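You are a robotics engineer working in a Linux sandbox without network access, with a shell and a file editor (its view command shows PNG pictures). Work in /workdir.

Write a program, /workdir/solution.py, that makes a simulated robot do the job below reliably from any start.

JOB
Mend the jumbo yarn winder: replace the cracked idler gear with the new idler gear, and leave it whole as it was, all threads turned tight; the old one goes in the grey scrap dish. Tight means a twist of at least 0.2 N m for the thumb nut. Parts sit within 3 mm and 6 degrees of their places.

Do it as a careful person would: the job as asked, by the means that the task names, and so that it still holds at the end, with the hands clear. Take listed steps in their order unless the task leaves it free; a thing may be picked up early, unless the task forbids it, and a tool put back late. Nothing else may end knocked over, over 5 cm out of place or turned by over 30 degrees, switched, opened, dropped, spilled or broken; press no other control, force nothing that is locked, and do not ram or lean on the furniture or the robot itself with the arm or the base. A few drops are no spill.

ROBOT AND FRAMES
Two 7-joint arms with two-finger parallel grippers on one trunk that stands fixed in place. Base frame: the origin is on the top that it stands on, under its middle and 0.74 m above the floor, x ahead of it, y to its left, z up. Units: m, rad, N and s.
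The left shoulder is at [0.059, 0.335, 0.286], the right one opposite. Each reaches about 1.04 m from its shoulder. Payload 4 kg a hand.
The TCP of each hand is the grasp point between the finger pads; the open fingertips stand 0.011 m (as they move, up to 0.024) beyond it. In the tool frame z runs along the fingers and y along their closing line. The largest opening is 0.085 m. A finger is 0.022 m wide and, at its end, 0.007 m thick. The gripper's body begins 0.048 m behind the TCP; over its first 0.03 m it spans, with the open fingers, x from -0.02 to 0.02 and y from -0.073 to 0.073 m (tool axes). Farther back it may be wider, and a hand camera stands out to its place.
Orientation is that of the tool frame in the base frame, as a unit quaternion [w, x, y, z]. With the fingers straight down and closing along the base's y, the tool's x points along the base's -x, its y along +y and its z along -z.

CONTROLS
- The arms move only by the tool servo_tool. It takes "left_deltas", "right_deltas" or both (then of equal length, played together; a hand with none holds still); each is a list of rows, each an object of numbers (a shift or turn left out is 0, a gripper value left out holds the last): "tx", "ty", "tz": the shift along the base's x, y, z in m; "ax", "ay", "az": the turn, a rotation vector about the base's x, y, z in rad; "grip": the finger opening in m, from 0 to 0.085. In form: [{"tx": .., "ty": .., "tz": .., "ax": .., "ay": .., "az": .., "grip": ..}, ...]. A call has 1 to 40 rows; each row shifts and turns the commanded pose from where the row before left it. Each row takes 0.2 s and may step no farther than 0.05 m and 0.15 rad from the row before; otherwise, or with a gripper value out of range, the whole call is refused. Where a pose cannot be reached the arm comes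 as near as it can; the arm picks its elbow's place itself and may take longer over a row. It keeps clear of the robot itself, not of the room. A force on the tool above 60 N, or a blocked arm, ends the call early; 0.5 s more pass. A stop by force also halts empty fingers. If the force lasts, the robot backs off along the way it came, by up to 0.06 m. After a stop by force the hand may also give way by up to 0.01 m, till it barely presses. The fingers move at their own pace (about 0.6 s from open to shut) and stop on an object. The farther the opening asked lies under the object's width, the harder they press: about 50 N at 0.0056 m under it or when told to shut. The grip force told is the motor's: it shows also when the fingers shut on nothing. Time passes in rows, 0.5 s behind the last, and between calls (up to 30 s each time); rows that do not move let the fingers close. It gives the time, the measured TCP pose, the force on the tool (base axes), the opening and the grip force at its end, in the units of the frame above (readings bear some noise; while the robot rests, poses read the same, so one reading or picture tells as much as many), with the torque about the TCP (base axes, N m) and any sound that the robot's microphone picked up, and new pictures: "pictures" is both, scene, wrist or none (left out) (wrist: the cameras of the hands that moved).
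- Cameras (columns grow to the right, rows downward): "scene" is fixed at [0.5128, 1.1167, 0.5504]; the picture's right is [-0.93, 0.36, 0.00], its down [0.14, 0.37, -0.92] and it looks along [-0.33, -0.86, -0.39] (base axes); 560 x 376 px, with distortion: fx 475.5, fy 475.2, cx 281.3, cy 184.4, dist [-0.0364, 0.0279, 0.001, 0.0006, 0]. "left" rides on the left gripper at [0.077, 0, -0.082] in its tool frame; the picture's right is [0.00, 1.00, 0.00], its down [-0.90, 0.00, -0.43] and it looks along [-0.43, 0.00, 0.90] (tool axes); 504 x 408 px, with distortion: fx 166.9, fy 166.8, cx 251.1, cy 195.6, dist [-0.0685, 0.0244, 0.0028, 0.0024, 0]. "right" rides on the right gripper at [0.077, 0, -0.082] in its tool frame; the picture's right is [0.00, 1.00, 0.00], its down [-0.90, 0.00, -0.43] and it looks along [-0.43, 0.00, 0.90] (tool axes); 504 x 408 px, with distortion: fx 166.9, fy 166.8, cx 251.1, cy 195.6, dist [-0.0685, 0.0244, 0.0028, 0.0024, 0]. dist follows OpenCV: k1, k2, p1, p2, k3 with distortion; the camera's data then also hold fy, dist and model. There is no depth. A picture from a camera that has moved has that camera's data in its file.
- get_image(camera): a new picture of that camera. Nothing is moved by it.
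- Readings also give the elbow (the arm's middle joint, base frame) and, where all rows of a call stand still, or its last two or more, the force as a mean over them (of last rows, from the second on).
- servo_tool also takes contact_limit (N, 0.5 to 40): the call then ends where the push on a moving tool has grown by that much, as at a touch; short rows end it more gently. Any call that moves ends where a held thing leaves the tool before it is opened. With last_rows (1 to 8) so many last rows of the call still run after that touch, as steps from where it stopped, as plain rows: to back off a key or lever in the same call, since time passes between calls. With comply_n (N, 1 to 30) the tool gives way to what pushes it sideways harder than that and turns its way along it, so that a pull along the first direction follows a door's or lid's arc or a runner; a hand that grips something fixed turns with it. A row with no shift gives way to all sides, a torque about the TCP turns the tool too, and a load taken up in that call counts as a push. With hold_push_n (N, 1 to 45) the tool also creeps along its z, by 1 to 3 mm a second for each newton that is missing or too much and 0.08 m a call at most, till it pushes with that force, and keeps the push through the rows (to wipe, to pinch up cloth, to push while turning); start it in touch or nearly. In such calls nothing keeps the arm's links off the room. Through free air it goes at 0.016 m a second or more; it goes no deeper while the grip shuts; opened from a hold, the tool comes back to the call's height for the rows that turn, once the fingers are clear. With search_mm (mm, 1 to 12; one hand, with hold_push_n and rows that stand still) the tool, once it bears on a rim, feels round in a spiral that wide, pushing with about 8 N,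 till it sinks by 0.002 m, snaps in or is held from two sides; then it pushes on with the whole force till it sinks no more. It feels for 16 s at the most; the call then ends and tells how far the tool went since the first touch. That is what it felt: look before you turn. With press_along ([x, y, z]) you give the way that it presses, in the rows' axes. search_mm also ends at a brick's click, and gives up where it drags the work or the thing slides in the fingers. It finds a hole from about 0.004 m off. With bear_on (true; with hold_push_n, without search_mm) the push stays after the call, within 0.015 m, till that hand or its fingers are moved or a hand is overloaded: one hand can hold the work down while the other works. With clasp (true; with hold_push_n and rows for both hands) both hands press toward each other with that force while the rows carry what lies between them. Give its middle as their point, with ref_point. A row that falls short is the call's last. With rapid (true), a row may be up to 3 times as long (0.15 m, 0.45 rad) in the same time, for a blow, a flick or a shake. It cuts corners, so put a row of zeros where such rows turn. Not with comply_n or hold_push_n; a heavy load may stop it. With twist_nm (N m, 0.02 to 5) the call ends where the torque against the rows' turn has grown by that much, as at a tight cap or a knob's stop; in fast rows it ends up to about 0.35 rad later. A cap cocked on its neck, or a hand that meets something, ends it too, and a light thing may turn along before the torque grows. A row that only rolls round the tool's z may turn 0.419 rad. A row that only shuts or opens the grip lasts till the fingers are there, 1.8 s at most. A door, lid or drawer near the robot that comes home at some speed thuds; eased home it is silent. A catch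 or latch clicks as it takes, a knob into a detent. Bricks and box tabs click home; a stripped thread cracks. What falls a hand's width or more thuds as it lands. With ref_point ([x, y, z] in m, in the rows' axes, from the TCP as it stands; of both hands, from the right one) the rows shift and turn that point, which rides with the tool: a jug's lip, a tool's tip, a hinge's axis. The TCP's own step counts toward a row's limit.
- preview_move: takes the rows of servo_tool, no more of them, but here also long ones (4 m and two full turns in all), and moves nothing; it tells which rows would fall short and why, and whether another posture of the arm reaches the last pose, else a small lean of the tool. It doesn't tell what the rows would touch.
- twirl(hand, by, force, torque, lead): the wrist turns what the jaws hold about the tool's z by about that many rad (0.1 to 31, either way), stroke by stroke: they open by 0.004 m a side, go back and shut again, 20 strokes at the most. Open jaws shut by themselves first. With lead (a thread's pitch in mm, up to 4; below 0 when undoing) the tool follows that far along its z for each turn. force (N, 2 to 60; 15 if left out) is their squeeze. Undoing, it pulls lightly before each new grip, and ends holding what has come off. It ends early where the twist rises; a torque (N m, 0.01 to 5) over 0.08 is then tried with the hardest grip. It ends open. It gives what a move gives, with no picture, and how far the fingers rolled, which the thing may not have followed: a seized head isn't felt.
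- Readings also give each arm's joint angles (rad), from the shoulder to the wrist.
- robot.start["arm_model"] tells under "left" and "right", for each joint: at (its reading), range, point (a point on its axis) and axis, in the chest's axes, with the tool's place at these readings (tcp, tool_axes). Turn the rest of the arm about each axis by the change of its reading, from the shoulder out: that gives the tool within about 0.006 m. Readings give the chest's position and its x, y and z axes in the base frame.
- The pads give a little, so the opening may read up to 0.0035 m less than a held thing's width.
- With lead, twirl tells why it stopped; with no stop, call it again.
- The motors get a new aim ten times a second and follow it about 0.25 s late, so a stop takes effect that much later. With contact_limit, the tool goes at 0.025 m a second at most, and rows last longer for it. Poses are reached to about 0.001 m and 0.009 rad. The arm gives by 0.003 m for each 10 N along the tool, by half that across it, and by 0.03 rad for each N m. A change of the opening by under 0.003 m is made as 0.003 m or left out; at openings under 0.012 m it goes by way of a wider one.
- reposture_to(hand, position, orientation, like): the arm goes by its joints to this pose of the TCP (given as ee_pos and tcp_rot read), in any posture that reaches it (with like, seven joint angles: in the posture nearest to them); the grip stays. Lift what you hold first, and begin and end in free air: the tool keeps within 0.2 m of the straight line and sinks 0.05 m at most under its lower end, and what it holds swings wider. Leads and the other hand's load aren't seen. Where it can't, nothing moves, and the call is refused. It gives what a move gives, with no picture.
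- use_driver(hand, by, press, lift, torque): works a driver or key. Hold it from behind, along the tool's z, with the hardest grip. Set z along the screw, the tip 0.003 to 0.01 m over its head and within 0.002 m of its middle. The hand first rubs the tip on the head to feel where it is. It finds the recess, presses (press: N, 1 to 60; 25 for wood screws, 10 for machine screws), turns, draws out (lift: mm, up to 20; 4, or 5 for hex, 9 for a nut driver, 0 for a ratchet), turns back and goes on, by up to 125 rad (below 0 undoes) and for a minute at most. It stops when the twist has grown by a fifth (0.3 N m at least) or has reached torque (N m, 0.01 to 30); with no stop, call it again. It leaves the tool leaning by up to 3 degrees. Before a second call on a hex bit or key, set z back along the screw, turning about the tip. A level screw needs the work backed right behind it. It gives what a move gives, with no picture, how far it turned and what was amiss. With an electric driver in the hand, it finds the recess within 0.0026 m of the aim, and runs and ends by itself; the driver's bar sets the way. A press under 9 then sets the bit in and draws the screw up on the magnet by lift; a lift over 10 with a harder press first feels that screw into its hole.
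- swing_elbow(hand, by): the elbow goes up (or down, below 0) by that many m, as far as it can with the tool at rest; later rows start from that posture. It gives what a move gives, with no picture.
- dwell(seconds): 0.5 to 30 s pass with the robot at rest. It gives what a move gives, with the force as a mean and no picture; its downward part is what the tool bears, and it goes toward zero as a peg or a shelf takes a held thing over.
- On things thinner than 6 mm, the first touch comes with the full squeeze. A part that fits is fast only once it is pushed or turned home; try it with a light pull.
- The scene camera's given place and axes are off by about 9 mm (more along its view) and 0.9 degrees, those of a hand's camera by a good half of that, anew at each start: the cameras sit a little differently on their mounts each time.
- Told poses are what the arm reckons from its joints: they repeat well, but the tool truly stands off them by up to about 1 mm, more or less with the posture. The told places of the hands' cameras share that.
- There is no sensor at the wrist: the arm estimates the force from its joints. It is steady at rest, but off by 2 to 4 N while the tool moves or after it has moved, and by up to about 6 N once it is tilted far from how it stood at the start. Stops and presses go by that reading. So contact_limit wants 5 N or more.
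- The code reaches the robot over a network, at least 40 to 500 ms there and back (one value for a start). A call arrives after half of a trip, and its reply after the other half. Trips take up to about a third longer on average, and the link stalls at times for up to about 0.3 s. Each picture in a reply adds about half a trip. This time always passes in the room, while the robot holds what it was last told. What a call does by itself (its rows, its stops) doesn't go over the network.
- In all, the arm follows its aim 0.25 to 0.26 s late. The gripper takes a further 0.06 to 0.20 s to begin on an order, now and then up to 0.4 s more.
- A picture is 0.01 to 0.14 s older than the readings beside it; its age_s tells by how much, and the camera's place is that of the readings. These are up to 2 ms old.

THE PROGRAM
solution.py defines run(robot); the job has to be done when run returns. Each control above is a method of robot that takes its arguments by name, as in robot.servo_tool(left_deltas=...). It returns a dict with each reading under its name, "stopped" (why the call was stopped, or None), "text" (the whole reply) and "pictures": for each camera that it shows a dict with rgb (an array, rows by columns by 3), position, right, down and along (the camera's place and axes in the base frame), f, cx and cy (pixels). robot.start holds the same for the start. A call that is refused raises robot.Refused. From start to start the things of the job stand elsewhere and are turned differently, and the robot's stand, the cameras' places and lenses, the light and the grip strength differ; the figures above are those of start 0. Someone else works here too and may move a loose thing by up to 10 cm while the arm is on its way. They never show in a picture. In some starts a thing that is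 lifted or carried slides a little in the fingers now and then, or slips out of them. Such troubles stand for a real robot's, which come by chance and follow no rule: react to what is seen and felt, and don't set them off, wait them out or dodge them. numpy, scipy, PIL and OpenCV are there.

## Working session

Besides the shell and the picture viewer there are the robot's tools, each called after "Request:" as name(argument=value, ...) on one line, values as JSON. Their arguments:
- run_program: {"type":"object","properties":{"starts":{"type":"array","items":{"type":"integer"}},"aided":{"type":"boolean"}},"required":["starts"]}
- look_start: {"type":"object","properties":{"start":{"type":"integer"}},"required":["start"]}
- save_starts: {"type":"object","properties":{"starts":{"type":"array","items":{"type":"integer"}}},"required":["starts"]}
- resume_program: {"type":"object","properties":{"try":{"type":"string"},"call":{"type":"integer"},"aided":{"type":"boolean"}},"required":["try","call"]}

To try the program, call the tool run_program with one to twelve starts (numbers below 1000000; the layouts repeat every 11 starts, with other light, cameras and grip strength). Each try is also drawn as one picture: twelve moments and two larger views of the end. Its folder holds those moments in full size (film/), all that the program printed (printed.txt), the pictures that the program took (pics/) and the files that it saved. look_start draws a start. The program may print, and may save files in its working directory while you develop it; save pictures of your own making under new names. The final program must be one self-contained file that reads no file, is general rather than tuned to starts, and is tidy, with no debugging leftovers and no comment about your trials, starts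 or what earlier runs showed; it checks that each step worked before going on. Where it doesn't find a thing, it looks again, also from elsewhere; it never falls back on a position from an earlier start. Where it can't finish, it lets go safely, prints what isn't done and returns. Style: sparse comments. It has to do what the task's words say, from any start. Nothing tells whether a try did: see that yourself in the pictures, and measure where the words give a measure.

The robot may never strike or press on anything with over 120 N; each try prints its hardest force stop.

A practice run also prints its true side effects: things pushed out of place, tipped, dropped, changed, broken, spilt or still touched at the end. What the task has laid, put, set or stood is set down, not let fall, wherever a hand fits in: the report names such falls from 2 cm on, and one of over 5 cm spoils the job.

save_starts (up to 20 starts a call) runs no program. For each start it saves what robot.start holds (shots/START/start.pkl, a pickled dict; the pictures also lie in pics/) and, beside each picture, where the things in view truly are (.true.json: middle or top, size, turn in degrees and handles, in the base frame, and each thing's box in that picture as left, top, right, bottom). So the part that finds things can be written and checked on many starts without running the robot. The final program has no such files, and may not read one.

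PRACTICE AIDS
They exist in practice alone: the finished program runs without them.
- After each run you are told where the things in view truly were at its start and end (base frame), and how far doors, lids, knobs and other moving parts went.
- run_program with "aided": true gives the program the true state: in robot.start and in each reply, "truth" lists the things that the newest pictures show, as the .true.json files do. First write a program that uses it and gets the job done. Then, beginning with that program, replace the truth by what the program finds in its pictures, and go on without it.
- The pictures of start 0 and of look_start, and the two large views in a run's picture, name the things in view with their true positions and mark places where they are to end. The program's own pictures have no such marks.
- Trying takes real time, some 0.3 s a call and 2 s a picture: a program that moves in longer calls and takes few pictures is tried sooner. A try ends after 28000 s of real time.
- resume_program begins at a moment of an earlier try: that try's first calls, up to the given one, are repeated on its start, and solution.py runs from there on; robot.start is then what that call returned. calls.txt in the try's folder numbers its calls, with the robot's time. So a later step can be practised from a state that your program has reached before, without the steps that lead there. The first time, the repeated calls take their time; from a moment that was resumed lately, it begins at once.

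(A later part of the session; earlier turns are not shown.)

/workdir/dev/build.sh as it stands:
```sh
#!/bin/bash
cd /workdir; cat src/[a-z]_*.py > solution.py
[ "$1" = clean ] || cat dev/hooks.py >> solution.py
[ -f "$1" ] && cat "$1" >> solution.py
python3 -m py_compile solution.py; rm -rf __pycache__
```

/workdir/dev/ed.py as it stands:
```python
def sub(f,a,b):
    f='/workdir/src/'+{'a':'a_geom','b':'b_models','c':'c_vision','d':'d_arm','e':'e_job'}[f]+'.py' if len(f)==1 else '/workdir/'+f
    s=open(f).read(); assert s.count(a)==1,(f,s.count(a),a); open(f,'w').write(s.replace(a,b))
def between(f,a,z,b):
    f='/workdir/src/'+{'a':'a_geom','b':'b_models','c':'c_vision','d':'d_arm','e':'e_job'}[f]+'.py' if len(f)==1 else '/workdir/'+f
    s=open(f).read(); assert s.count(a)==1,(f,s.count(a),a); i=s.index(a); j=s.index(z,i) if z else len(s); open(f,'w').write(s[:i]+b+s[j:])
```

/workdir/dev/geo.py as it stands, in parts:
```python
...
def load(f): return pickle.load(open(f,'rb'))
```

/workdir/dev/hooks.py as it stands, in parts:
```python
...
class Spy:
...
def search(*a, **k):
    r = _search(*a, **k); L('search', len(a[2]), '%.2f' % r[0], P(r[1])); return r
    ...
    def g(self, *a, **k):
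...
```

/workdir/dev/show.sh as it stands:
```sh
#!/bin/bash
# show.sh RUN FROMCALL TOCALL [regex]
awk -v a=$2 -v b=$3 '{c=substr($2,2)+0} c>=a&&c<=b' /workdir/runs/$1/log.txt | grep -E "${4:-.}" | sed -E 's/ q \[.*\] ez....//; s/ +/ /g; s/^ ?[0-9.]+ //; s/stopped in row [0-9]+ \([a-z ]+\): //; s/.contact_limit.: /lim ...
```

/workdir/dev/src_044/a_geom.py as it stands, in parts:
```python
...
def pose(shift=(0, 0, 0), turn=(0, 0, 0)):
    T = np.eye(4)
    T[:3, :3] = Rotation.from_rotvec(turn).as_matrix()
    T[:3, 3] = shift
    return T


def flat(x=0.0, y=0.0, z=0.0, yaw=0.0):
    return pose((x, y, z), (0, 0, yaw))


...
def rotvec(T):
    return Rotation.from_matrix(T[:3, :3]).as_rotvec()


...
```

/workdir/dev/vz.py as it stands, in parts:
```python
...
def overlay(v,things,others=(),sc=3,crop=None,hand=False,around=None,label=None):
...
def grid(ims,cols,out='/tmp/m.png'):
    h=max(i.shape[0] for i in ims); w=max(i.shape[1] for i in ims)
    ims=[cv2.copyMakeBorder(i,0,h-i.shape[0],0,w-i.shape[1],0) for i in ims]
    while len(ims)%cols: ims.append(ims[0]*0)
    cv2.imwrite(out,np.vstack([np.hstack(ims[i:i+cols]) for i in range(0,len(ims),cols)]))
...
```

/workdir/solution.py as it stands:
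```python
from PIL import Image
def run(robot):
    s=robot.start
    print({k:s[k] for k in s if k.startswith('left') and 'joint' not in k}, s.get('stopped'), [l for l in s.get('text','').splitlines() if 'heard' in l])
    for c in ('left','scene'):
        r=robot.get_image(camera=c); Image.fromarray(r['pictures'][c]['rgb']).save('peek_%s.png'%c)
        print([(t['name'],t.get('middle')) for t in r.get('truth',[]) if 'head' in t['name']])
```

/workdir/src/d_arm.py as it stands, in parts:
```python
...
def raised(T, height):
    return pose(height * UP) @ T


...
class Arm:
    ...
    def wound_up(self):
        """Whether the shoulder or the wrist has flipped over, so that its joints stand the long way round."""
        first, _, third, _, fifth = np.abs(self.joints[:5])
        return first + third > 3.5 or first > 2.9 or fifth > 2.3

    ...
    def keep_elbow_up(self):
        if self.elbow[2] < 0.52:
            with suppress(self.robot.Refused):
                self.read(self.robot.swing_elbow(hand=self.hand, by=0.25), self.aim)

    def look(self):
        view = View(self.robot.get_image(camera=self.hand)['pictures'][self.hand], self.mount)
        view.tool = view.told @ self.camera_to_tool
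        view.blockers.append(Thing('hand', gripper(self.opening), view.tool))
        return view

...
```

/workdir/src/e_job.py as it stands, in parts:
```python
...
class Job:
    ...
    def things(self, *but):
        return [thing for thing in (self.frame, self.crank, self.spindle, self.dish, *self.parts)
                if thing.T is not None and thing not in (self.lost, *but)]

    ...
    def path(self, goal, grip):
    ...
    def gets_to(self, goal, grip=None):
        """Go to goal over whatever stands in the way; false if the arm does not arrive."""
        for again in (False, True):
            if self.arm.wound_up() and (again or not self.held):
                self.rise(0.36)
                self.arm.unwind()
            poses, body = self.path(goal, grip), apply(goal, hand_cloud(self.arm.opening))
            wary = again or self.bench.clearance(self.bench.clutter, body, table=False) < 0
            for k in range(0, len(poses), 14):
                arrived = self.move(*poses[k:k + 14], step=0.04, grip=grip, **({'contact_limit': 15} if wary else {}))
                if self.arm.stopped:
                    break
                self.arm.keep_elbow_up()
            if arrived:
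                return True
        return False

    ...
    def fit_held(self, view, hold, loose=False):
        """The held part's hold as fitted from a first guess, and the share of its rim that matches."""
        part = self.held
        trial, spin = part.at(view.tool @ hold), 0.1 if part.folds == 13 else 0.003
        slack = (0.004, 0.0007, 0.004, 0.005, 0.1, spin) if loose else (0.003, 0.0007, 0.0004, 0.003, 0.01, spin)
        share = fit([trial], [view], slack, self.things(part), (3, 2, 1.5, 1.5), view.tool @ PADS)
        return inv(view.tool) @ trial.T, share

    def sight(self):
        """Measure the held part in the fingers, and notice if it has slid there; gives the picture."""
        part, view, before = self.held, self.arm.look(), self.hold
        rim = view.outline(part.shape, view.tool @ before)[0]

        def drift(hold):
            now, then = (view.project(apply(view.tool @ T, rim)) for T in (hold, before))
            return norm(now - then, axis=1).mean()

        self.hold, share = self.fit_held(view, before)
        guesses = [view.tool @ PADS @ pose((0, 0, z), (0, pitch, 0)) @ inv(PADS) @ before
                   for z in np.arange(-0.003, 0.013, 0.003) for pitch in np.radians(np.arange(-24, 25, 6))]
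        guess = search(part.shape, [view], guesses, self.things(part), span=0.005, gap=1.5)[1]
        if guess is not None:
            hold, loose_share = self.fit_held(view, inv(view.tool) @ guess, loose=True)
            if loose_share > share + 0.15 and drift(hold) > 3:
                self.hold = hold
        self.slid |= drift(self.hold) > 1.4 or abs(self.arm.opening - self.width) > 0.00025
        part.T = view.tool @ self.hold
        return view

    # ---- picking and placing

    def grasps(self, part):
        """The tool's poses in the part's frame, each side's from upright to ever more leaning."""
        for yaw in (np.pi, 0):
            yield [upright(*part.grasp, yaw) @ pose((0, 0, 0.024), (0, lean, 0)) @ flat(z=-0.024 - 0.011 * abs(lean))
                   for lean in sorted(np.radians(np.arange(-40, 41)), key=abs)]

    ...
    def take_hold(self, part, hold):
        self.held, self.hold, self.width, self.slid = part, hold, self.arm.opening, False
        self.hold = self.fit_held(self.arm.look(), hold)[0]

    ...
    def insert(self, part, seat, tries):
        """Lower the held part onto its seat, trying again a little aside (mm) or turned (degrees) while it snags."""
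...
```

```bash
cd /workdir && cat dev/hooks.py; ls dev; cat > dev/hw.py <<'E'
import re,glob
for f in sorted(glob.glob('runs/0[2-4][0-9]_*/log.txt')):
    part=None; ws=[]
    for l in open(f):
        m=re.search(r'> take_hold (.*?) \(',l)
        if m: part=m[1]; ws=[last]; c=l.split()[1]; st=''
        m=re.search(r'\. servo .* w([\d.]+) +g(\d+)',l)
        if m:
            last=float(m[1])
            if part:
                if int(m[2])<5 or 'left the' in l:
                    if 'left the' in l: ws.append(last); st+=' LEFT'
                    if max(ws)-min(ws)>0.3 or st: print(f.split('/')[1],c,part,ws,st)
                    part=None
                else:
                    ws.append(last)
                    if 'blocked' in l or 'passed its' in l: st+=' BLOCK'
E
dev/py dev/hw.py | cut -c1-200 | tail -70
```

```text
# ======== dev hooks
import pickle, sys, traceback, time as _time
cv2.setNumThreads(1)
D = dict(n=0, depth=0, t=0.0, truth=[], job=None, calls=0, reply=None)
_log = open('log.txt', 'w')
def L(*a):
    _log.write('%6.1f c%d %s%s\n' % (D['t'], D['calls'], '  ' * D['depth'], ' '.join(str(x) for x in a))); _log.flush()
def P(T):
    if T is None: return 'None'
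    up = T[2, 2] > 0
    return '(%.1f %.1f %.1f y%.1f t%.1f)' % (*(T[:3, 3] * 1e3), np.degrees(yaw_of(T) if up else tool_yaw(T)), np.degrees(tilt_of(T if up else T @ UPSIDE_DOWN)))
def S(x):
    if isinstance(x, Thing): return x.name
    if isinstance(x, np.ndarray) and x.shape == (4, 4): return P(x)
    if isinstance(x, np.ndarray): return str(x.round(4))
    if isinstance(x, View): return 'v%s' % getattr(x, 'n', '')
    if isinstance(x, (list, tuple)): return '[' + ','.join(S(y) for y in x[:5]) + (',..' if len(x) > 5 else '') + ']'
    if isinstance(x, float): return '%.4g' % x
    if callable(x): return x.__name__
    return str(x)
class Spy:
    def __init__(s, r): s.r = r; s.start = r.start; s.Refused = r.Refused
    def __getattr__(s, name):
        def call(**k):
            rep = getattr(s.r, name)(**k); D['calls'] += 1; D['t'] = rep.get('time', D['t'])
            if rep.get('truth'): D['truth'] = rep['truth']
            if name == 'get_image': D['pic'] = rep
            else:
                D['reply'] = rep
                h = k.get('hand') or ('left' if 'left_deltas' in k else 'right')
                T = pose(rep[h + '_ee_pos'], Rotation.from_quat(np.roll(rep[h + '_tcp_rot'], -1)).as_rotvec())
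                txt = ' | '.join(l for l in rep['text'].split('\n') if not l.startswith(('left_', 'right_', 'chest', 'time', 'picture')) and 'joints allow' not in l)
                rows = k.get(h + '_deltas', [])
                L('.', name[:5], len(rows), {a: b for a, b in k.items() if not a.endswith('deltas') and a != 'hand'} or '', P(T), 'w%.1f' % (1e3 * rep[h + '_gripper_width']), 'g%.0f' % rep[h + '_grip_force'], 'F', rep[h + '_ft_force'], 'Tz', rep[h + '_wrist_torque'][2], 'q', np.round(rep[h + '_joint angles'], 2).tolist(), 'ez%.2f' % rep[h + '_elbow'][2], txt)
            return rep
        return call
SEEN = set()
_look = Arm.look
def look(self):
    v = _look(self); v.n = D['n']; D['n'] += 1; j = D['job']
    pickle.dump(dict(pic=D['pic']['pictures'][self.hand], tool=v.tool, w=self.opening, mount=self.mount.copy(), truth=D['pic'].get('truth'), t=D['t'],
                     things=[(t.name, t.T, getattr(t, 'seated', None)) for t in j.things()], held=j.held and j.held.name, hold=j.hold), open('v%03d.pkl' % v.n, 'wb'))
    L('look', v.n, P(v.tool))
    for t in j.things():
        c = [x for x in D['pic'].get('truth') or [] if x['name'] == NAMES.get(t.name) and 'centre' in x]
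        if not c: continue
        T = v.tool @ j.hold if t is j.held and j.hold is not None else t.T
        m = apply(T, (t.shape.corners.max(0) + t.shape.corners.min(0)) / 2)
        x = min(c, key=lambda x: norm(m - x['centre'])); d = (x['centre'] - m) * 1e3
        if t.name == 'thumb nut' and len(c) == 1 and min(j.nuts, key=lambda n: norm(n.T[:3, 3] - x['centre'])) is not t: continue
        key = (id(t), tuple((d / 3).round()))
        if t.name not in ('crank', 'spindle') and (norm(d) > (2.5 if t is j.held else 5) or abs(x['tilt'] - np.degrees(tilt_of(T))) > 3) and key not in SEEN:
            SEEN.add(key); L('# OFF', t.name, 'held' if t is j.held else '', d.round(1), 'tool', (d @ v.tool[:3, :3]).round(1), 'tilt', x['tilt'], 'believed %.0f' % np.degrees(tilt_of(T)), 'v%d' % v.n)
    return v
Arm.look = look
NAMES = {'winding head': 'winding head', 'thumb nut': 'thumb nut', 'gear bridge': 'gear bridge', 'cracked gear': 'cracked idler gear', 'new gear': 'idler gear', 'scrap dish': 'grey scrap dish', 'crank': 'crank wheel', 'spindle': 'spindle gear'}
def TR(t):
    c = [x for x in D['truth'] if x['name'] == NAMES.get(t.name) and 'centre' in x]
    if not c or t.T is None: return ''
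    m = apply(t.T, (t.shape.corners.max(0) + t.shape.corners.min(0)) / 2)
    x = min(c, key=lambda x: norm(m - x['centre']))
    return 'TRUE d=%s y%.0f t%.0f' % (((m - x['centre']) * 1e3).round(1), x['yaw'], x['tilt'])
_fit = fit
def fit(things, views, *a, **k):
    b = P(things[0].T); r = _fit(things, views, *a, **k)
    if not D.get('quiet'): L('fit', things[0].name, S(views), b, '->', P(things[0].T), 'share %.2f' % r, TR(things[0]), 'mount %s' % (views[0].mount * 1e3).round(1) if k.get('calibrate') else '')
    return r
_search = search
def search(*a, **k):
    r = _search(*a, **k); L('search', len(a[2]), '%.2f' % r[0], P(r[1])); return r
_any = any_pose
def any_pose(part, views, spot, others):
    D['quiet'] = 1; r = _any(part, views, spot, others); D['quiet'] = 0
    L('# any_pose', part.name, S(views), S(spot), '%.2f' % r[0], S(apply(r[1], part.middle)), 'tilt %.0f' % np.degrees(tilt_of(r[1])), TR(part.at(r[1]))); return r
_path = Job.path
def path(self, goal, grip):
    p = _path(self, goal, grip)
    if self.held:
        c = np.array([(T @ self.hold)[:3, 3] for T in p]); L('# carry', self.held.name, 'len %.0f top %.0f rows %d' % (1e3 * norm(np.diff(c, axis=0), axis=1).sum(), 1e3 * c[:, 2].max(), len(p)))
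    return p
Job.path = path
def trace(name, f):
    def g(self, *a, **k):
        L('>', name, *[S(x) for x in a], k or ''); D['depth'] += 1
        if name == 'attempt': save(self)
        try: r = f(self, *a, **k)
        except BaseException as e: L('!!', name, repr(e)); raise
        finally: D['depth'] -= 1
        if r is not None: L('<', name, S(r), ('hold ' + S((self.hold[:3, 3] * 1e3).round(1)) + S(np.degrees(rotvec(self.hold @ UPSIDE_DOWN @ flat(yaw=-yaw_of(self.hold @ UPSIDE_DOWN))).round(1)))) if name == 'sight' and self.held else '')
        if name == 'plan_rescue': L('# plan lean %.0f pitch %.0f width %.0f land %.0f strain %.1f' % (np.degrees(lean_of(a[0].T @ r[0])), np.degrees(lean_of(r[0])), r[1] * 1e3, np.degrees(tilt_of(landing(a[0], r[0], hand_cloud(r[1]))[1])), self.arm.strain(a[0].T @ r[0])))
        if name == 'sight' and self.slid: L('# slid')
        return r
    g.__name__ = name
    return g
def state(j):
    ts = (j.frame, j.crank, j.spindle, j.dish, *j.parts)
    return dict(top=np.packbits(j.bench.top), clutter=np.float16(j.bench.clutter), things=[(t.T, t.seated, getattr(t, 'seat', None)) for t in ts], hand=j.arm and j.arm.hand, mount=j.arm and j.arm.mount, step=D['step'], calls=D['calls'], see=__import__('zlib').compress(np.uint8(j.bench.see_through.clip(0, 2)).tobytes()), scrapped=j.scrapped, tight=[n in j.tight for n in j.nuts], flags=(j.surveyed, j.measured), lost=j.lost and j.parts.index(j.lost), held=bool(j.held))
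def save(j):
    pickle.dump(state(j), open('ck%02d.pkl' % D['step'], 'wb')); L('# step', D['step'], 'call', D['calls']); D['step'] += 1
D['step'] = 0
for _n, _f in list(vars(Job).items()):
    if callable(_f) and _n not in ('__init__', 'things', 'move', 'grasps', 'steps_left', 'ways', 'work', 'travel', 'over_stud', 'lifts', 'path', 'suits_seat', 'seen_at', 'is_scrapped', 'fit_held', 'lookouts', 'lose'): setattr(Job, _n, trace(_n, _f))
_init = Job.__init__
def init(self, robot): D['job'] = self; _init(self, robot)
Job.__init__ = init
_run = run
def run(robot):
    pickle.dump(robot.start, open('start.pkl', 'wb'))
    try: _run(Spy(robot))
    finally: L('end', traceback.format_exc()); print('t', D['t'], 'looks', D['n'])
_e.py
anytest.py
base.py
build.sh
carry.py
dish.py
ed.py
elbow.py
exp1.py
exp2.py
exp3.py
exp4.py
final_046.py
fw.py
geo.py
geofit.py
gr.py
hooks.py
ins.py
ins2.py
kin.py
loc.py
m2.py
m3.py
maps.py
models0.py
mont.py
mounts.pkl
moved.py
odd.py
offjob.py
op.py
peek.py
pull.py
py
qplot.py
rec.py
rec2.py
refit.py
resume.py
show.sh
src_022
src_025
src_027
src_029
src_032
src_043
src_044
st.py
t1.py
t2.py
tight.py
track.py
truth.py
vz.py
025_start12 c196 new gear [24.0, 24.0, 23.7, 23.7, 23.7, 23.7, 23.7, 23.7, 23.7, 23.7, 23.7, 23.7, 23.7, 23.7, 23.7, 23.7, 23.7, 23.7, 23.7, 23.7, 23.7, 23.7, 23.7, 23.7, 23.7, 23.7, 23.7, 23.7, 23.7,
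025_start12 c358 thumb nut [26.7, 26.7, 0.0]  LEFT
025_start13 c18 winding head [32.4, 32.4, 32.0, 32.0, 32.0, 32.0] 
025_start13 c283 thumb nut [26.8, 26.8, 26.8, 26.8, 26.8, 26.8, 26.8, 26.4] 
025_start17 c331 winding head [32.9, 32.9, 32.5, 32.5, 32.5] 
025_start9 c129 thumb nut [26.8, 0.0]  LEFT
025_start9 c334 winding head [32.4, 32.4, 0.0]  LEFT
027_start20 c78 thumb nut [27.1, 26.8, 26.8, 26.8] 
027_start24 c159 thumb nut [26.7, 26.7, 26.4, 26.4, 26.4] 
027_start27 c210 thumb nut [28.1, 28.1, 28.1, 28.1, 27.1] 
027_start27 c313 winding head [32.0, 32.0, 32.0, 32.0, 0.0]  LEFT
027_start28 c206 thumb nut [26.8, 26.8, 26.8, 26.4, 26.4] 
027_start45 c90 thumb nut [26.7, 26.7, 0.0]  LEFT
027_start45 c145 thumb nut [27.3, 27.3, 26.7] 
028_start100 c202 thumb nut [26.4, 26.4, 26.4, 26.4, 26.8, 26.8, 26.8, 26.8] 
028_start104 c190 gear bridge [30.1, 30.1, 0.0]  LEFT
028_start105 c176 new gear [23.9, 23.9, 0.0]  LEFT
028_start106 c18 winding head [32.3, 32.7, 32.7, 32.7, 32.7] 
028_start106 c201 thumb nut [26.7, 26.7, 26.7, 26.7, 26.4, 26.7, 26.7, 26.7] 
028_start107 c282 thumb nut [26.5, 26.5, 26.5, 26.5, 26.8, 26.8, 26.8, 26.8] 
028_start109 c78 thumb nut [26.9, 0.0]  LEFT
029_start113 c46 winding head [28.3, 28.3, 28.3, 28.3, 28.8] 
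029_start113 c76 winding head [31.9, 31.9, 31.6, 26.4, 26.4, 26.4] 
029_start115 c78 thumb nut [27.2, 26.8, 26.8, 26.8] 
029_start115 c141 gear bridge [30.1, 30.1, 0.0]  LEFT
029_start119 c78 thumb nut [27.2, 26.8, 26.8, 26.8] 
029_start119 c275 thumb nut [26.8, 26.8, 26.8, 0.0]  LEFT
029_start122 c109 thumb nut [27.2, 26.9, 26.9, 26.9] 
029_start122 c227 cracked gear [56.4, 55.1, 49.6, 49.6, 49.6, 49.6] 
032_start135 c200 cracked gear [23.5, 8.1]  LEFT
032_start138 c200 new gear [24.1, 24.1, 24.1, 23.7, 23.7, 23.7, 23.7, 23.7, 23.7] 
037_start200 c391 winding head [32.4, 32.4, 32.4, 32.4, 32.4, 32.4, 32.4, 32.4, 32.4, 32.4, 32.4, 32.4, 32.4, 31.6, 31.6, 31.6, 31.6, 31.6, 31.6, 31.6, 31.6, 31.6, 31.6, 31.6, 31.6, 31.6, 31.6, 31.6, 
037_start212 c182 cracked gear [23.8, 23.8, 23.8, 23.8, 24.8, 24.4, 24.1, 23.8, 23.8, 23.8, 23.8, 23.8, 23.8, 23.8]  BLOCK BLOCK
037_start216 c159 gear bridge [30.0, 30.0, 30.0, 0.0]  LEFT
037_start216 c251 thumb nut [26.6, 26.6, 0.0]  LEFT
037_start216 c397 thumb nut [26.6, 26.6, 0.0]  LEFT
037_start37 c299 thumb nut [26.8, 26.8, 26.4, 26.8, 26.8, 26.8, 26.8, 26.8] 
040_start200 c90 thumb nut [27.2, 0.0]  LEFT
040_start200 c447 winding head [32.4, 31.6, 31.6, 31.6, 31.6, 31.6] 
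040_start212 c162 gear bridge [30.0, 0.0]  LEFT
040_start212 c297 thumb nut [26.7, 26.7, 0.0]  LEFT
042_start400 c292 thumb nut [26.9, 26.9, 0.0]  LEFT
042_start404 c219 new gear [23.6, 23.6, 23.6, 0.0]  LEFT
042_start404 c452 winding head [32.7, 32.7, 31.9, 31.9, 31.9, 31.9, 31.9, 31.9, 31.9, 31.9, 31.9, 31.9, 31.9, 31.9, 31.9, 31.9, 31.9, 31.9, 31.9, 31.9, 31.9, 31.9, 31.9, 31.9, 31.9, 31.9, 31.9, 31.9, 
042_start404 c514 winding head [32.7, 32.7, 32.3, 32.3, 32.3, 32.3, 31.5, 31.5, 31.5, 31.5, 31.5, 31.5, 31.5, 31.5, 31.5, 31.5, 31.5, 31.5, 31.5, 31.5, 31.5, 31.5, 31.5, 31.5, 31.5, 31.5, 31.5, 31.5, 
042_start405 c232 thumb nut [26.8, 26.8, 26.8, 26.8, 26.8, 26.4, 26.4, 26.4, 26.4] 
042_start406 c178 cracked gear [23.5, 23.5, 23.5, 0.0]  LEFT
042_start406 c336 thumb nut [26.5, 26.5, 26.5, 26.5, 26.5, 26.9, 26.9, 26.9, 26.9] 
043_start404 c25 winding head [32.3, 32.3, 0.0]  LEFT
043_start407 c90 thumb nut [27.2, 27.2, 0.0]  LEFT
043_start407 c324 thumb nut [26.3, 26.3, 26.3, 26.3, 26.9, 26.9, 26.9, 26.9] 
043_start412 c175 cracked gear [23.8, 23.8, 23.8, 0.0]  LEFT
043_start412 c210 cracked gear [24.2, 24.2, 0.0]  LEFT
043_start413 c159 gear bridge [29.9, 0.0]  LEFT
043_start413 c221 new gear [24.1, 24.1, 24.1, 23.5, 23.5, 23.5, 23.5, 23.5, 23.5, 23.5] 
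043_start413 c245 new gear [24.1, 24.1, 0.0]  LEFT
043_start413 c318 thumb nut [26.7, 26.7, 26.7, 0.0]  LEFT
043_start413 c406 thumb nut [26.7, 26.7, 0.0]  LEFT
043_start413 c441 thumb nut [27.3, 27.3, 26.7, 26.7, 26.7, 26.7] 
043_start417 c234 thumb nut [26.8, 26.8, 0.0]  LEFT
043_start417 c439 winding head [32.8, 32.8, 0.0]  LEFT
043_start421 c25 winding head [32.6, 32.6, 11.5]  LEFT
043_start421 c449 winding head [32.9, 31.4, 31.4, 31.4, 31.4, 31.4] 
044_start422 c307 gear bridge [30.0, 30.0, 0.0]  LEFT
044_start424 c25 winding head [32.8, 32.8, 31.9, 31.9, 31.9, 31.9] 
044_start425 c273 thumb nut [26.7, 26.7, 26.7, 26.7, 26.7, 26.7, 26.7, 26.7, 27.3, 27.3, 27.3, 27.3, 27.3, 27.3] 
044_start425 c300 thumb nut [27.3, 27.3, 27.3, 27.3, 27.3, 27.3, 26.7, 26.7, 26.7] 
044_start430 c91 thumb nut [27.3, 26.7, 26.7, 26.7, 26.7, 26.7] 
044_start431 c144 thumb nut [26.7, 0.0]  LEFT
047_start1001 c248 thumb nut [26.8, 26.8, 26.8, 26.8, 26.8, 26.8, 26.8, 26.4, 26.4, 26.4] 
```

```bash
cd /workdir && cat > dev/_e.py <<'E'
from ed import *
sub('e', """        guesses = [view.tool @ PADS @ pose((0, 0, z), (0, pitch, 0)) @ inv(PADS) @ before
                   for z in np.arange(-0.003, 0.013, 0.003) for pitch in np.radians(np.arange(-24, 25, 6))]
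        guess = search(part.shape, [view], guesses, self.things(part), span=0.005, gap=1.5)[1]
        if guess is not None:
""", """        drop, swing = (0.046, 48) if part is self.head and share < 0.6 else (0.013, 24)
        guesses = [view.tool @ PADS @ pose(turn=(0, np.radians(pitch), 0)) @ flat(z=z) @ inv(PADS) @ before
                   for z in np.arange(-0.003, drop, 0.003) for pitch in range(-swing, swing + 1, 6)]
        guess = search(part.shape, [view], guesses, self.things(part), span=0.005, gap=1.5)[1]
        if guess is not None:
""")
sub('e', """        part.T = view.tool @ self.hold
        return view
""", """        part.T = view.tool @ self.hold
        return view

    def check_hold(self):
        \"\"\"If the opening has changed, the held part may hang anyhow: measure it before going on.\"\"\"
        if self.held and abs(self.arm.opening - self.width) > 0.00065:
            self.sight()
            self.width = self.arm.opening
            raise Anew
""")
sub('e', """        for again in (False, True):
            if self.arm.wound_up()""", """        for again in (False, True):
            self.check_hold()
            if again and self.held:
                self.sight()
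            if self.arm.wound_up()""")
sub('e', """                    break
                self.arm.keep_elbow_up()
""", """                    break
                self.check_hold()
                self.arm.keep_elbow_up()
""")
E
dev/py dev/_e.py; dev/build.sh clean; cat runs/046_start1001/pics/045_left.json | tr -d ' \n' | cut -c1-700; echo; cat dev/vz.py; grep -h -A3 "> sight" runs/04[2-7]_*/log.txt | grep "fit winding head" | awk 'NR%1==0' | grep -oE "share [0-9.]+" | sort | uniq -c | awk '{printf "%s:%s ",$3,$1}'
```

```text
{"position":[0.1646,0.736,0.1874],"right":[-0.5281,-0.8492,0.002],"down":[-0.7657,0.4771,0.4314],"along":[-0.3672,0.2263,-0.9022],"f":166.9,"cx":251.1,"cy":195.6,"fy":166.8,"dist":[-0.0685,0.0244,0.0028,0.0024,0],"model":"radial","age_s":0.029}

import pickle,sys,time,glob,os
sys.path.insert(0,'/workdir/dev')
for f in sorted(glob.glob('/workdir/src/[a-z]_*.py')): exec(compile(open(f).read(),f,'exec'))
def toolT(p,q): return pose(p,Rotation.from_quat(np.roll(q,-1)).as_rotvec())
def startviews(s):
    d=pickle.load(open(f'/workdir/shots/{s}/start.pkl','rb')); V={}
    for c,p in d['pictures'].items():
        V[c]=View(p,np.zeros(6),[] if c=='scene' else [Thing('g',gripper(.085),toolT(d[c+'_ee_pos'],d[c+'_tcp_rot']))]); V[c].rgb=p['rgb']
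    return d,V
def loadv(f,mount):
    d=pickle.load(open('/workdir/runs/'+f+'.pkl','rb')); T=np.eye(4); T[:3,:3]=d['R']; T[:3,3]=d['p']
    v=View(d['pic'],mount,[Thing('g',gripper(d['w']),T)]); v.rgb=d['pic']['rgb']; v.tool=T; v.name=f; v.truth=d['truth']; return v
def overlay(v,things,others=(),sc=3,crop=None,hand=False,around=None,label=None):
    im=cv2.resize(v.rgb[:,:,::-1],None,fx=sc,fy=sc,interpolation=cv2.INTER_CUBIC)
    def dot(uv,c):
        for p in uv:
            if np.abs(p).max()<2000: cv2.circle(im,tuple(np.round(((p+.5)*sc-.5)*16).astype(int).tolist()),14,c,-1,cv2.LINE_AA,4)
    for t in things:
        P,n,_=v.outline(t.shape,t.T,[o for o in list(things)+list(others) if o is not t])
        if len(P): dot(v.project(apply(t.T,P)),(255,0,255))
    for b in v.blockers if hand else []:
        P,_,_=b.shape.silhouette(apply(inv(b.T),v.camera()[:3,3]),.002); dot(v.project(apply(b.T,P)),(255,255,0))
    if around:
        c=v.project(apply(things[0].T,things[0].shape.corners.mean(0))); c=np.clip(c,around,v.size-around).astype(int); crop=(c[0]-around,c[1]-around,c[0]+around,c[1]+around)
    if crop: im=im[int(crop[1]*sc):int(crop[3]*sc),int(crop[0]*sc):int(crop[2]*sc)].copy()
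    if label: cv2.putText(im,label,(3,13),0,.45,(0,255,255),1)
    return im
def grid(ims,cols,out='/tmp/m.png'):
    h=max(i.shape[0] for i in ims); w=max(i.shape[1] for i in ims)
    ims=[cv2.copyMakeBorder(i,0,h-i.shape[0],0,w-i.shape[1],0) for i in ims]
    while len(ims)%cols: ims.append(ims[0]*0)
    cv2.imwrite(out,np.vstack([np.hstack(ims[i:i+cols]) for i in range(0,len(ims),cols)]))
PARTS={p.name:p for p in (winding_head(),thumb_nut(flat()),gear_bridge(),idler_gear('cracked gear','yellow'),idler_gear('new gear','green'))}
OLD_GEAR,NEW_GEAR=PARTS['cracked gear'].shape,PARTS['new gear'].shape
NAMES={'cracked gear':'cracked idler gear','new gear':'idler gear'}
ALL={'frame':FRAME,'crank':CRANK,'spindle':SPINDLE,'scrap dish':DISH,'winding head':HEAD,'thumb nut':NUT,'gear bridge':BRIDGE,'cracked gear':OLD_GEAR,'new gear':NEW_GEAR}
def lastmount(run):
    return pickle.load(open(sorted(glob.glob('/workdir/runs/%s/v*.pkl'%run))[-1],'rb'))['mount']
def lv(run,n,mount=None):
    d=pickle.load(open('/workdir/runs/%s/v%03d.pkl'%(run,n),'rb'))
    v=View(d['pic'],lastmount(run) if mount is None else mount,[Thing('g',gripper(d['w']),d['tool'])]); v.rgb=d['pic']['rgb']; v.tool=d['tool']; v.truth=d['truth']; v.d=d
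    v.things=[Thing(t[0],ALL[t[0]],t[1]) for t in d['things']]; v.name='%s/%d'%(run[4:],n)
    return v
def true_of(v,name,near):
    c=[x for x in v.truth if x['name']==name and 'centre' in x]
    return min(c,key=lambda x:norm(np.array(x['centre'])-near)) if c else None
0.18:1 0.27:1 0.49:1 0.52:1 0.55:4 0.56:2 0.57:3 0.60:1 0.61:3 0.62:4 0.64:1 0.65:2 0.67:1 0.68:1 0.71:1 0.72:2 0.73:1 0.74:4 0.76:5 0.77:2 0.78:3 0.79:3 0.80:4 0.82:6 0.83:2 0.84:3 0.85:5 0.86:6 0.87:3 0.88:3 0.89:3 0.90:1 0.92:1 0.93:3 0.95:2 0.96:1 0.97:2 0.98:3 0.99:3 1.00:4 
```

```bash
cd /workdir && dev/py - <<'E'
import sys; sys.path.insert(0,'dev')
from ed import *
sub('e'," and share < 0.6 else"," else")
E
cat > dev/t3.py <<'E'
from vz import *
import json
from PIL import Image
st=pickle.load(open('runs/047_start1001/start.pkl','rb')); ck=pickle.load(open('runs/047_start1001/ck01.pkl','rb'))
class R:
    start=st; Refused=Exception
    def get_image(s,camera):
        p=json.load(open(s.f+'.json')); p['rgb']=np.array(Image.open(s.f+'.png').convert('RGB')); s.p=p; return {'pictures':{camera:p}}
r=R(); j=Job(r); j.arm=j.arms[0]; j.arm.mount[:]=ck['mount']
for t,(T,s,_) in zip((j.frame,j.crank,j.spindle,j.dish,*j.parts),ck['things']): t.T,t.seated=T,s
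ims=[]
r.f='runs/046_start1001/pics/034_left'; j.arm.opening=.0324; v=j.arm.look(); j.take_hold(j.head,inv(v.tool)@j.head.T); h0=j.hold
for f in ['runs/046_start1001/pics/034_left']+[sorted(glob.glob('runs/%s_start1001/pics/*left.png'%k))[-1][:-4] for k in ('052','048','050')]+['runs/046_start1001/pics/045_left','runs/046_start1001/pics/049_left']:
    r.f=f; j.hold=h0; j.arm.opening=.03 if '034' not in f else .0324; t=time.time(); v=j.sight(); v.rgb=r.p['rgb']
    d=inv(PADS)@j.hold@inv(h0)@PADS
    print(f,'%.1fs'%(time.time()-t),(d[:3,3]*1e3).round(1),np.degrees(rotvec(d)).round(1),'share %.2f'%j.fit_held(v,j.hold)[1], (j.head.T[:3,3]*1e3).round(1))
    ims.append(overlay(v,[j.head],sc=1.4,crop=(110,20,400,360)))
grid(ims,3)
E
dev/py dev/t3.py
```

```text
runs/046_start1001/pics/034_left 1.3s [-0.   0.   0.1] [ 0.   0.1 -0. ] share 0.75 [220.  582.9  62.8]
runs/052_start1001/pics/038_left 1.2s [ 1.   0.3 22.2] [ 0.1  0.6 -0. ] share 0.65 [220.3 581.5  62.5]
runs/048_start1001/pics/039_left 1.2s [ 7.1 -2.1 19.3] [ 0.  -1.2  0. ] share 0.42 [215.8 585.1  75.1]
runs/050_start1001/pics/043_left 1.3s [ 5.   0.8 11.3] [ 0.1  8.7 -0. ] share 0.46 [230.4 583.6  87.3]
runs/046_start1001/pics/045_left 1.3s [32.8 -0.2 24.2] [ 0.1 54.9 -0. ] share 0.81 [185.3 723.8  38.4]
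runs/046_start1001/pics/049_left 1.2s [30.5 -0.9 28.3] [ 0.  43.3  0. ] share 0.47 [140.9 548.8  21.8]
```

View /tmp/m.png

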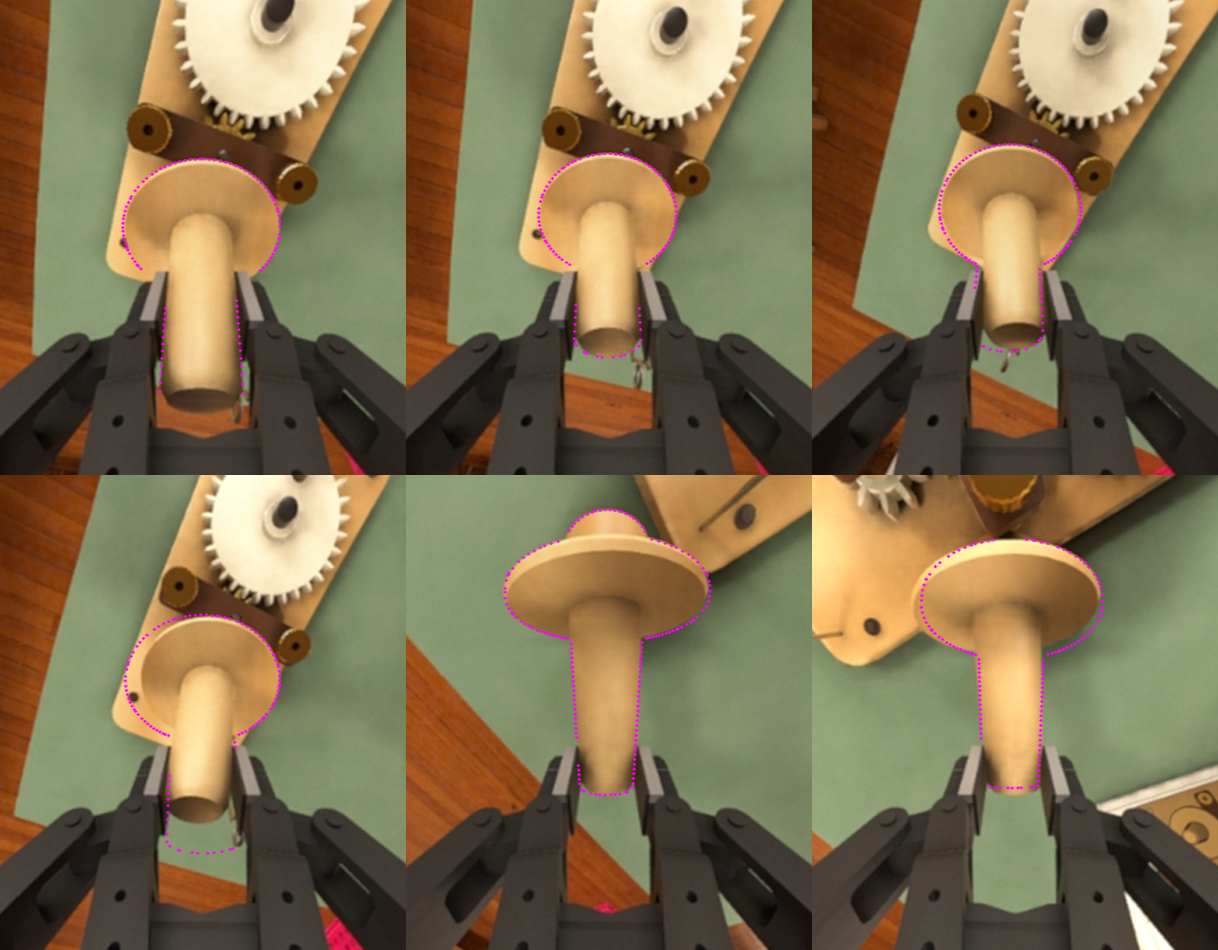

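```bash
cd /workdir && dev/py dev/resume.py 047_start1001 1 && cat >> solution.py <<'E'
_init3=Job.__init__
def init3(j,robot):
    _init3(j,robot); j.held=j.head; j.hold=inv(raised(j.arm.T,-0.0215))@j.head.T; j.width=0.0324; j.head.seated=False; D['calls']=27
Job.__init__=init3
E
```

```text
resume 047_start1001 call 18
```

Request:
resume_program(try="046_start1001", call=27, aided=true)

```text
start 1001: the program ran to its end; ended at 898 s after 410 calls; force stops 0; side effects: none; picture: runs/053_start1001/film.png
truly, at the start (base frame, m): crank wheel middle [0.22, 0.45, 0.054], turned 90.0 degrees; spindle gear middle [0.22, 0.583, 0.05], turned 108.0 degrees; idler gear middle [0.165, 0.298, 0.014], turned -140.0 degrees; gear bridge middle [0.22, 0.561, 0.055], turned 90.0 degrees; winding head middle [0.22, 0.584, 0.125], turned 108.0 degrees; axle cap middle [0.22, 0.45, 0.051], turned 90.0 degrees; thumb nut middle [0.27, 0.537, 0.068], turned 90.0 degrees; thumb nut middle [0.17, 0.537, 0.068], turned 90.0 degrees; cracked idler gear middle [0.218, 0.537, 0.035], turned 90.0 degrees; grey scrap dish top [0.22, 0.16, 0.003], turned 90.0 degrees
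truly, at the end (base frame, m): crank wheel middle [0.22, 0.45, 0.054], turned 90.0 degrees; spindle gear middle [0.22, 0.583, 0.05], turned 107.0 degrees; idler gear middle [0.219, 0.537, 0.035], turned 145.0 degrees; gear bridge middle [0.22, 0.561, 0.055], turned 90.0 degrees; winding head middle [0.22, 0.584, 0.125], turned 107.0 degrees; axle cap middle [0.22, 0.45, 0.051], turned 90.0 degrees; thumb nut middle [0.27, 0.537, 0.068], turned -166.0 degrees; cracked idler gear middle [0.22, 0.166, 0.018], turned 77.0 degrees; grey scrap dish top [0.22, 0.16, 0.003], turned 90.0 degrees; grey scrap dish middle [0.22, 0.16, 0.011], turned 90.0 degrees; folded orange t-shirt middle [0.204, -0.143, 0.052], turned 90.0 degrees; folded orange t-shirt middle [0.202, -0.15, 0.031], turned 91.0 degrees; folded orange t-shirt middle [0.214, -0.144, 0.01], turned 89.0 degrees; winder leaflet middle [-0.19, 0.371, 0.133], turned 86.0 degrees
t 897.3 looks 56
```

```bash
cd /workdir && W=170 dev/show.sh 053_start1001 27 40 'servo|sight|!!|fit wind|carry|OFF'; ls runs/046_start1004/pics/*.png | wc -l
```

```text
c27 > sight 
c28 # OFF winding head held [ 0.2 -3.4 -20.9] tool [ 3.2 1. 20.9] tilt 1 believed 0 v0
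c28 fit winding head [v0] (220.3 584.5 84.4 y108.5 t0.2) -> (221.2 583.2 84.4 y108.5 t0.2) share 0.36 TRUE d=[ 0.7 2.1 20.9] y108 t1 
c28 fit winding head [v0] (220.4 582.1 63.4 y108.5 t0.2) -> (220.4 581.5 62.6 y108.5 t0.6) share 0.68 TRUE d=[-0.3 0.9 -0.9] y108 t1 
c28 < sight v0 hold [ 17.6 0.7 109. ][-0. 0. 0.]
c28 !! check_hold Anew()
c28 !! gets_to Anew()
c28 !! park Anew()
c28 # carry winding head len 191 top 91 rows 14
c29 . servo 14 (62.8 594.9 127.9 y-50.6 t0.7) w30.4 g42 F [-2.0, -0.5, 0.2] Tz -0.1 
c29 > sight 
c30 fit winding head [v1] (73.2 582.7 18.7 y128.5 t0.4) -> (72.7 583.4 18.4 y128.5 t0.7) share 0.92 TRUE d=[ 0.2 0.5 -1. ] y128 t2 
c30 fit winding head [v1] (73.2 582.7 18.7 y128.5 t0.4) -> (72.5 583.7 18.3 y128.5 t1.1) share 0.94 TRUE d=[ 0.3 0.4 -1.2] y128 t2 
c30 < sight v1 hold [ 16.8 0.6 109.3][-0. 0. 0.]
c31 . servo 1 (62.9 594.9 128.6 y-50.6 t0.6) w30.4 g41 F [-2.2, -0.7, 0.7] Tz -0.03 
c32 . servo 14 {lim6} (62.0 594.5 108.7 y-51.1 t0.1) w30.4 g42 F [-0.1, 1.0, 1.1] Tz 0.0 the force on the tool changed by as much as was asked; the commanded pose now lie
c33 . servo 1 (61.9 594.6 109.2 y-51.1 t0.1) w43.2 g0 F [-0.3, 0.7, 1.9] Tz 0.0 
c34 . servo 8 (62.0 594.8 174.3 y-51.1 t0.1) w43.2 g0 F [-0.5, -0.4, -0.5] Tz 0.02 
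c35 fit winding head [v2] (71.9 581.2 0.0 y128.0 t0.0) -> (72.5 581.5 -0.1 y127.2 t0.0) share 1.00 TRUE d=[-0.2 0.3 -0.6] y127 t0 
c36 . servo 13 (215.8 574.5 140.0 y-83.4 t0.1) w85.2 g0 F [-0.8, 0.3, 2.1] Tz -0.08 
c37 # OFF scrap dish [ 3.4 -5.3 0. ] tool [ 5.6 -2.8 -0. ] tilt 0 believed 0 v3
c38 . servo 14 (183.3 480.3 139.9 y-4.0 t0.2) w85.2 g0 F [-0.7, 0.0, 1.6] Tz -0.08 
c39 . servo 2 (183.4 480.6 139.9 y-4.2 t0.2) w85.2 g0 F [-0.7, 0.1, 1.5] Tz -0.08 
122
```

View /workdir/runs/046_start1004/film.png

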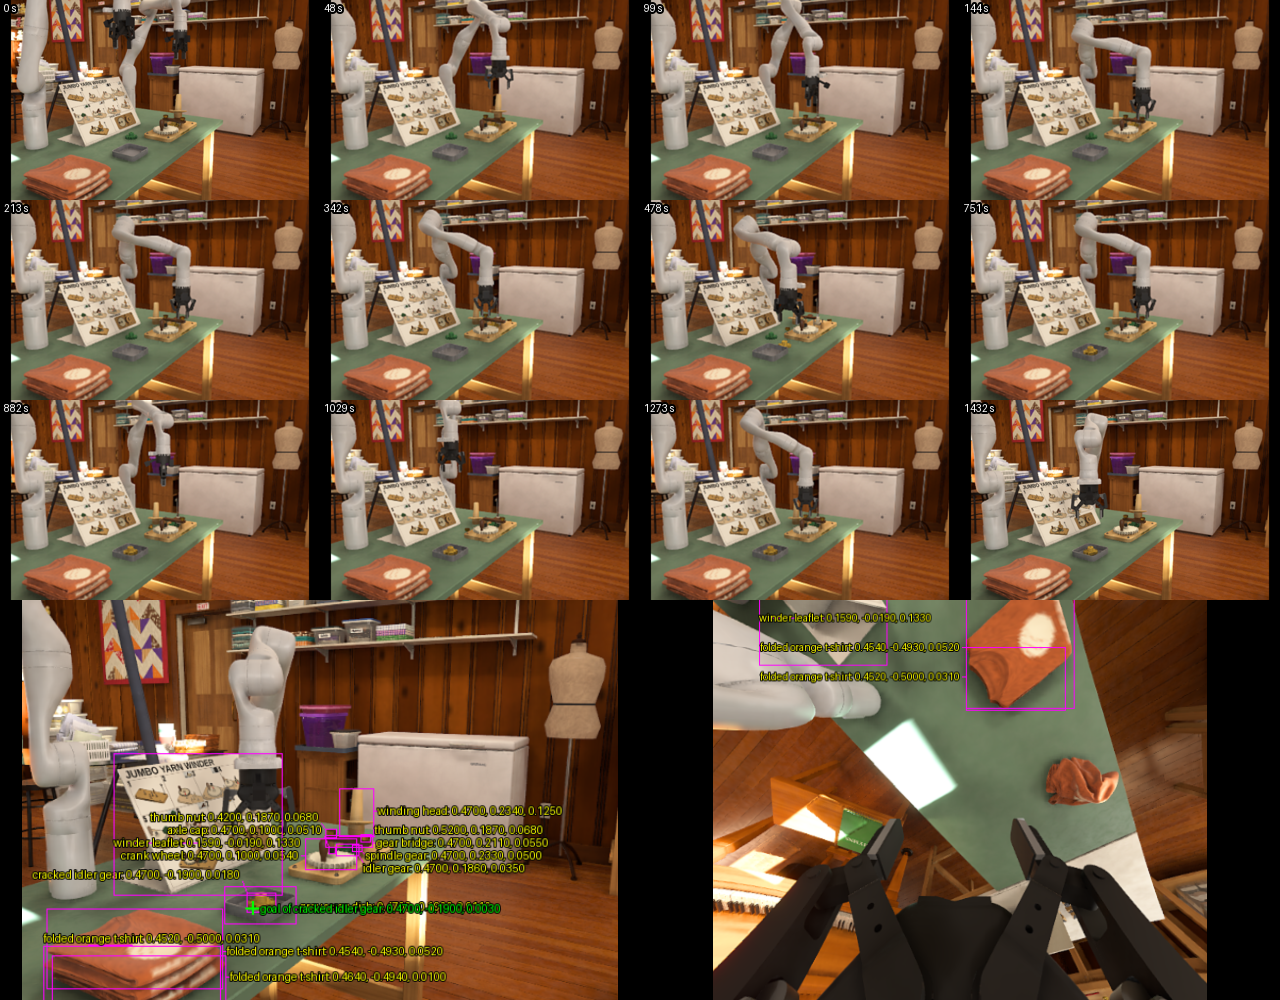

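```bash
cd /workdir && cat > dev/sheet.py <<'E'
import sys,glob,cv2,numpy as np
run,t0,t1=sys.argv[1],float(sys.argv[2]),float(sys.argv[3]); step=int(sys.argv[4]) if len(sys.argv)>4 else 1; sc=float(sys.argv[5]) if len(sys.argv)>5 else .6
fs=[f for f in sorted(glob.glob('runs/%s/pics/*.png'%run),key=lambda f:int(f.split('/')[-1].split('_')[0])) if '/000_' not in f]
cs=[l.split() for l in open('runs/%s/calls.txt'%run) if 'get_image' in l]
ims=[]
for f,c in zip(fs,cs):
    if t0<=float(c[1])<=t1:
        im=cv2.resize(cv2.imread(f)[:330],None,fx=sc,fy=sc,interpolation=cv2.INTER_AREA); cv2.putText(im,'c%s %s'%(c[0],c[1]),(3,14),0,.5,(0,255,255),1); ims.append(im)
ims=ims[::step]; n=int(1560/ims[0].shape[1])
while len(ims)%n: ims.append(ims[0]*0)
cv2.imwrite('/tmp/m.png',np.vstack([np.hstack(ims[i:i+n]) for i in range(0,len(ims),n)]))
E
dev/py dev/sheet.py 046_start1004 850 1230 2
```

```text
(no output)
```

View /tmp/m.png

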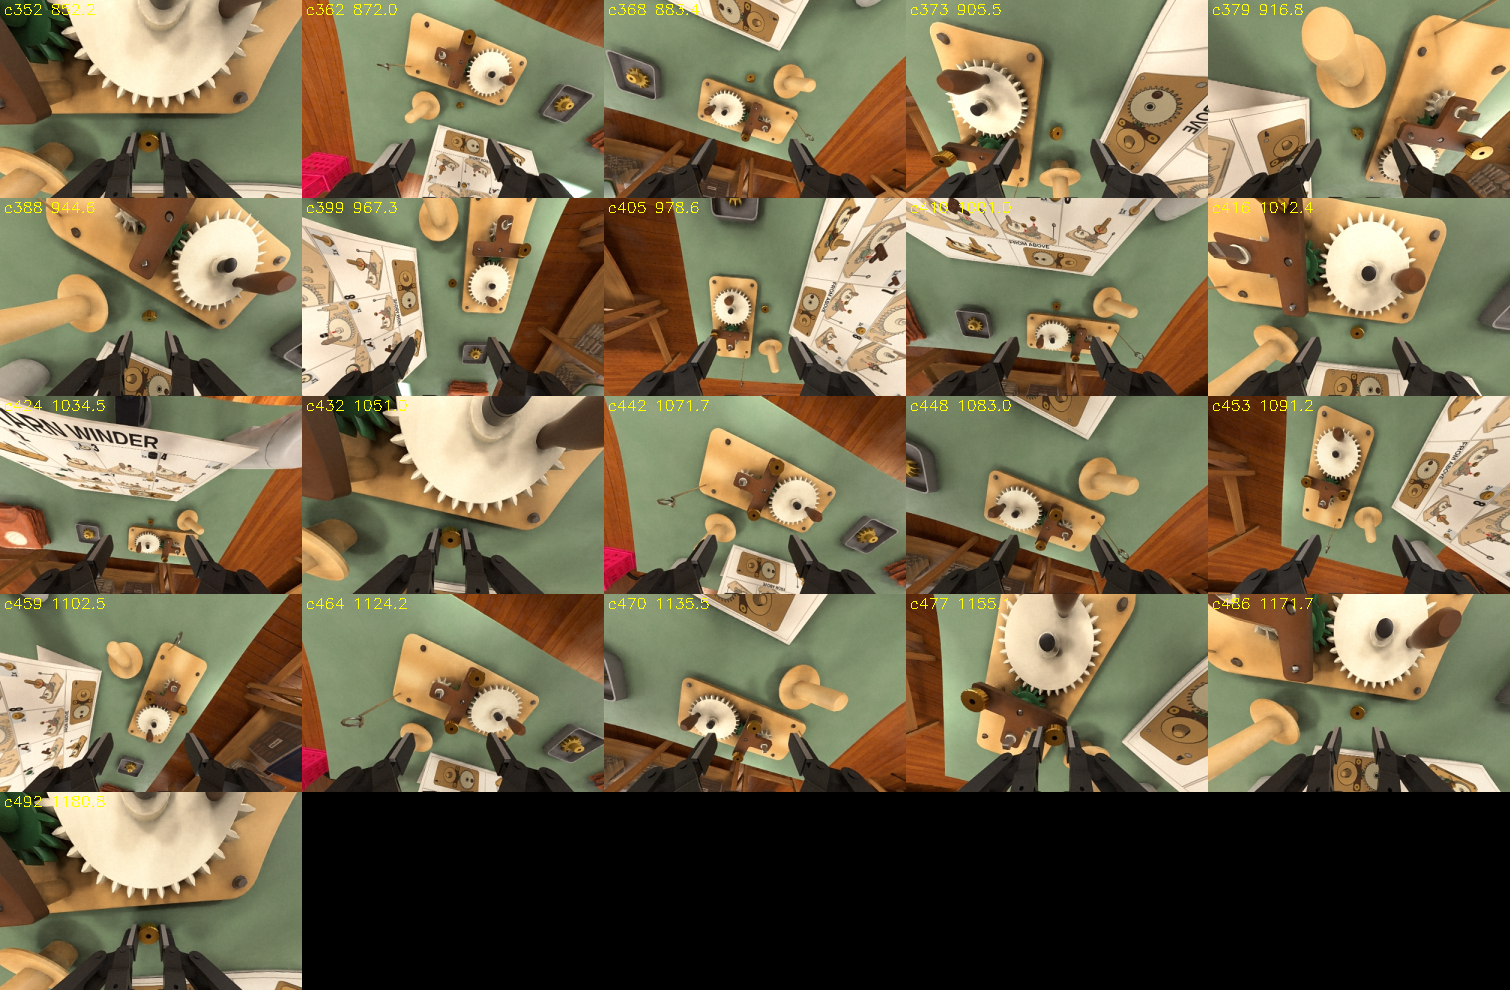

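```bash
cd /workdir && sed -n 430,443p runs/046_start1004/calls.txt; dev/py dev/sheet.py 046_start1004 1040 1175 1
```

```text
430 1049.5 s servo_tool
431 1050.7 s servo_tool
432 1051.0 s get_image
433 1052.8 s servo_tool
434 1056.7 s servo_tool
435 1059.2 s servo_tool
436 1060.7 s servo_tool
437 1063.1 s servo_tool
438 1065.9 s servo_tool
439 1066.2 s get_image
440 1070.0 s servo_tool
441 1071.4 s servo_tool
442 1071.7 s get_image
443 1075.5 s servo_tool
```

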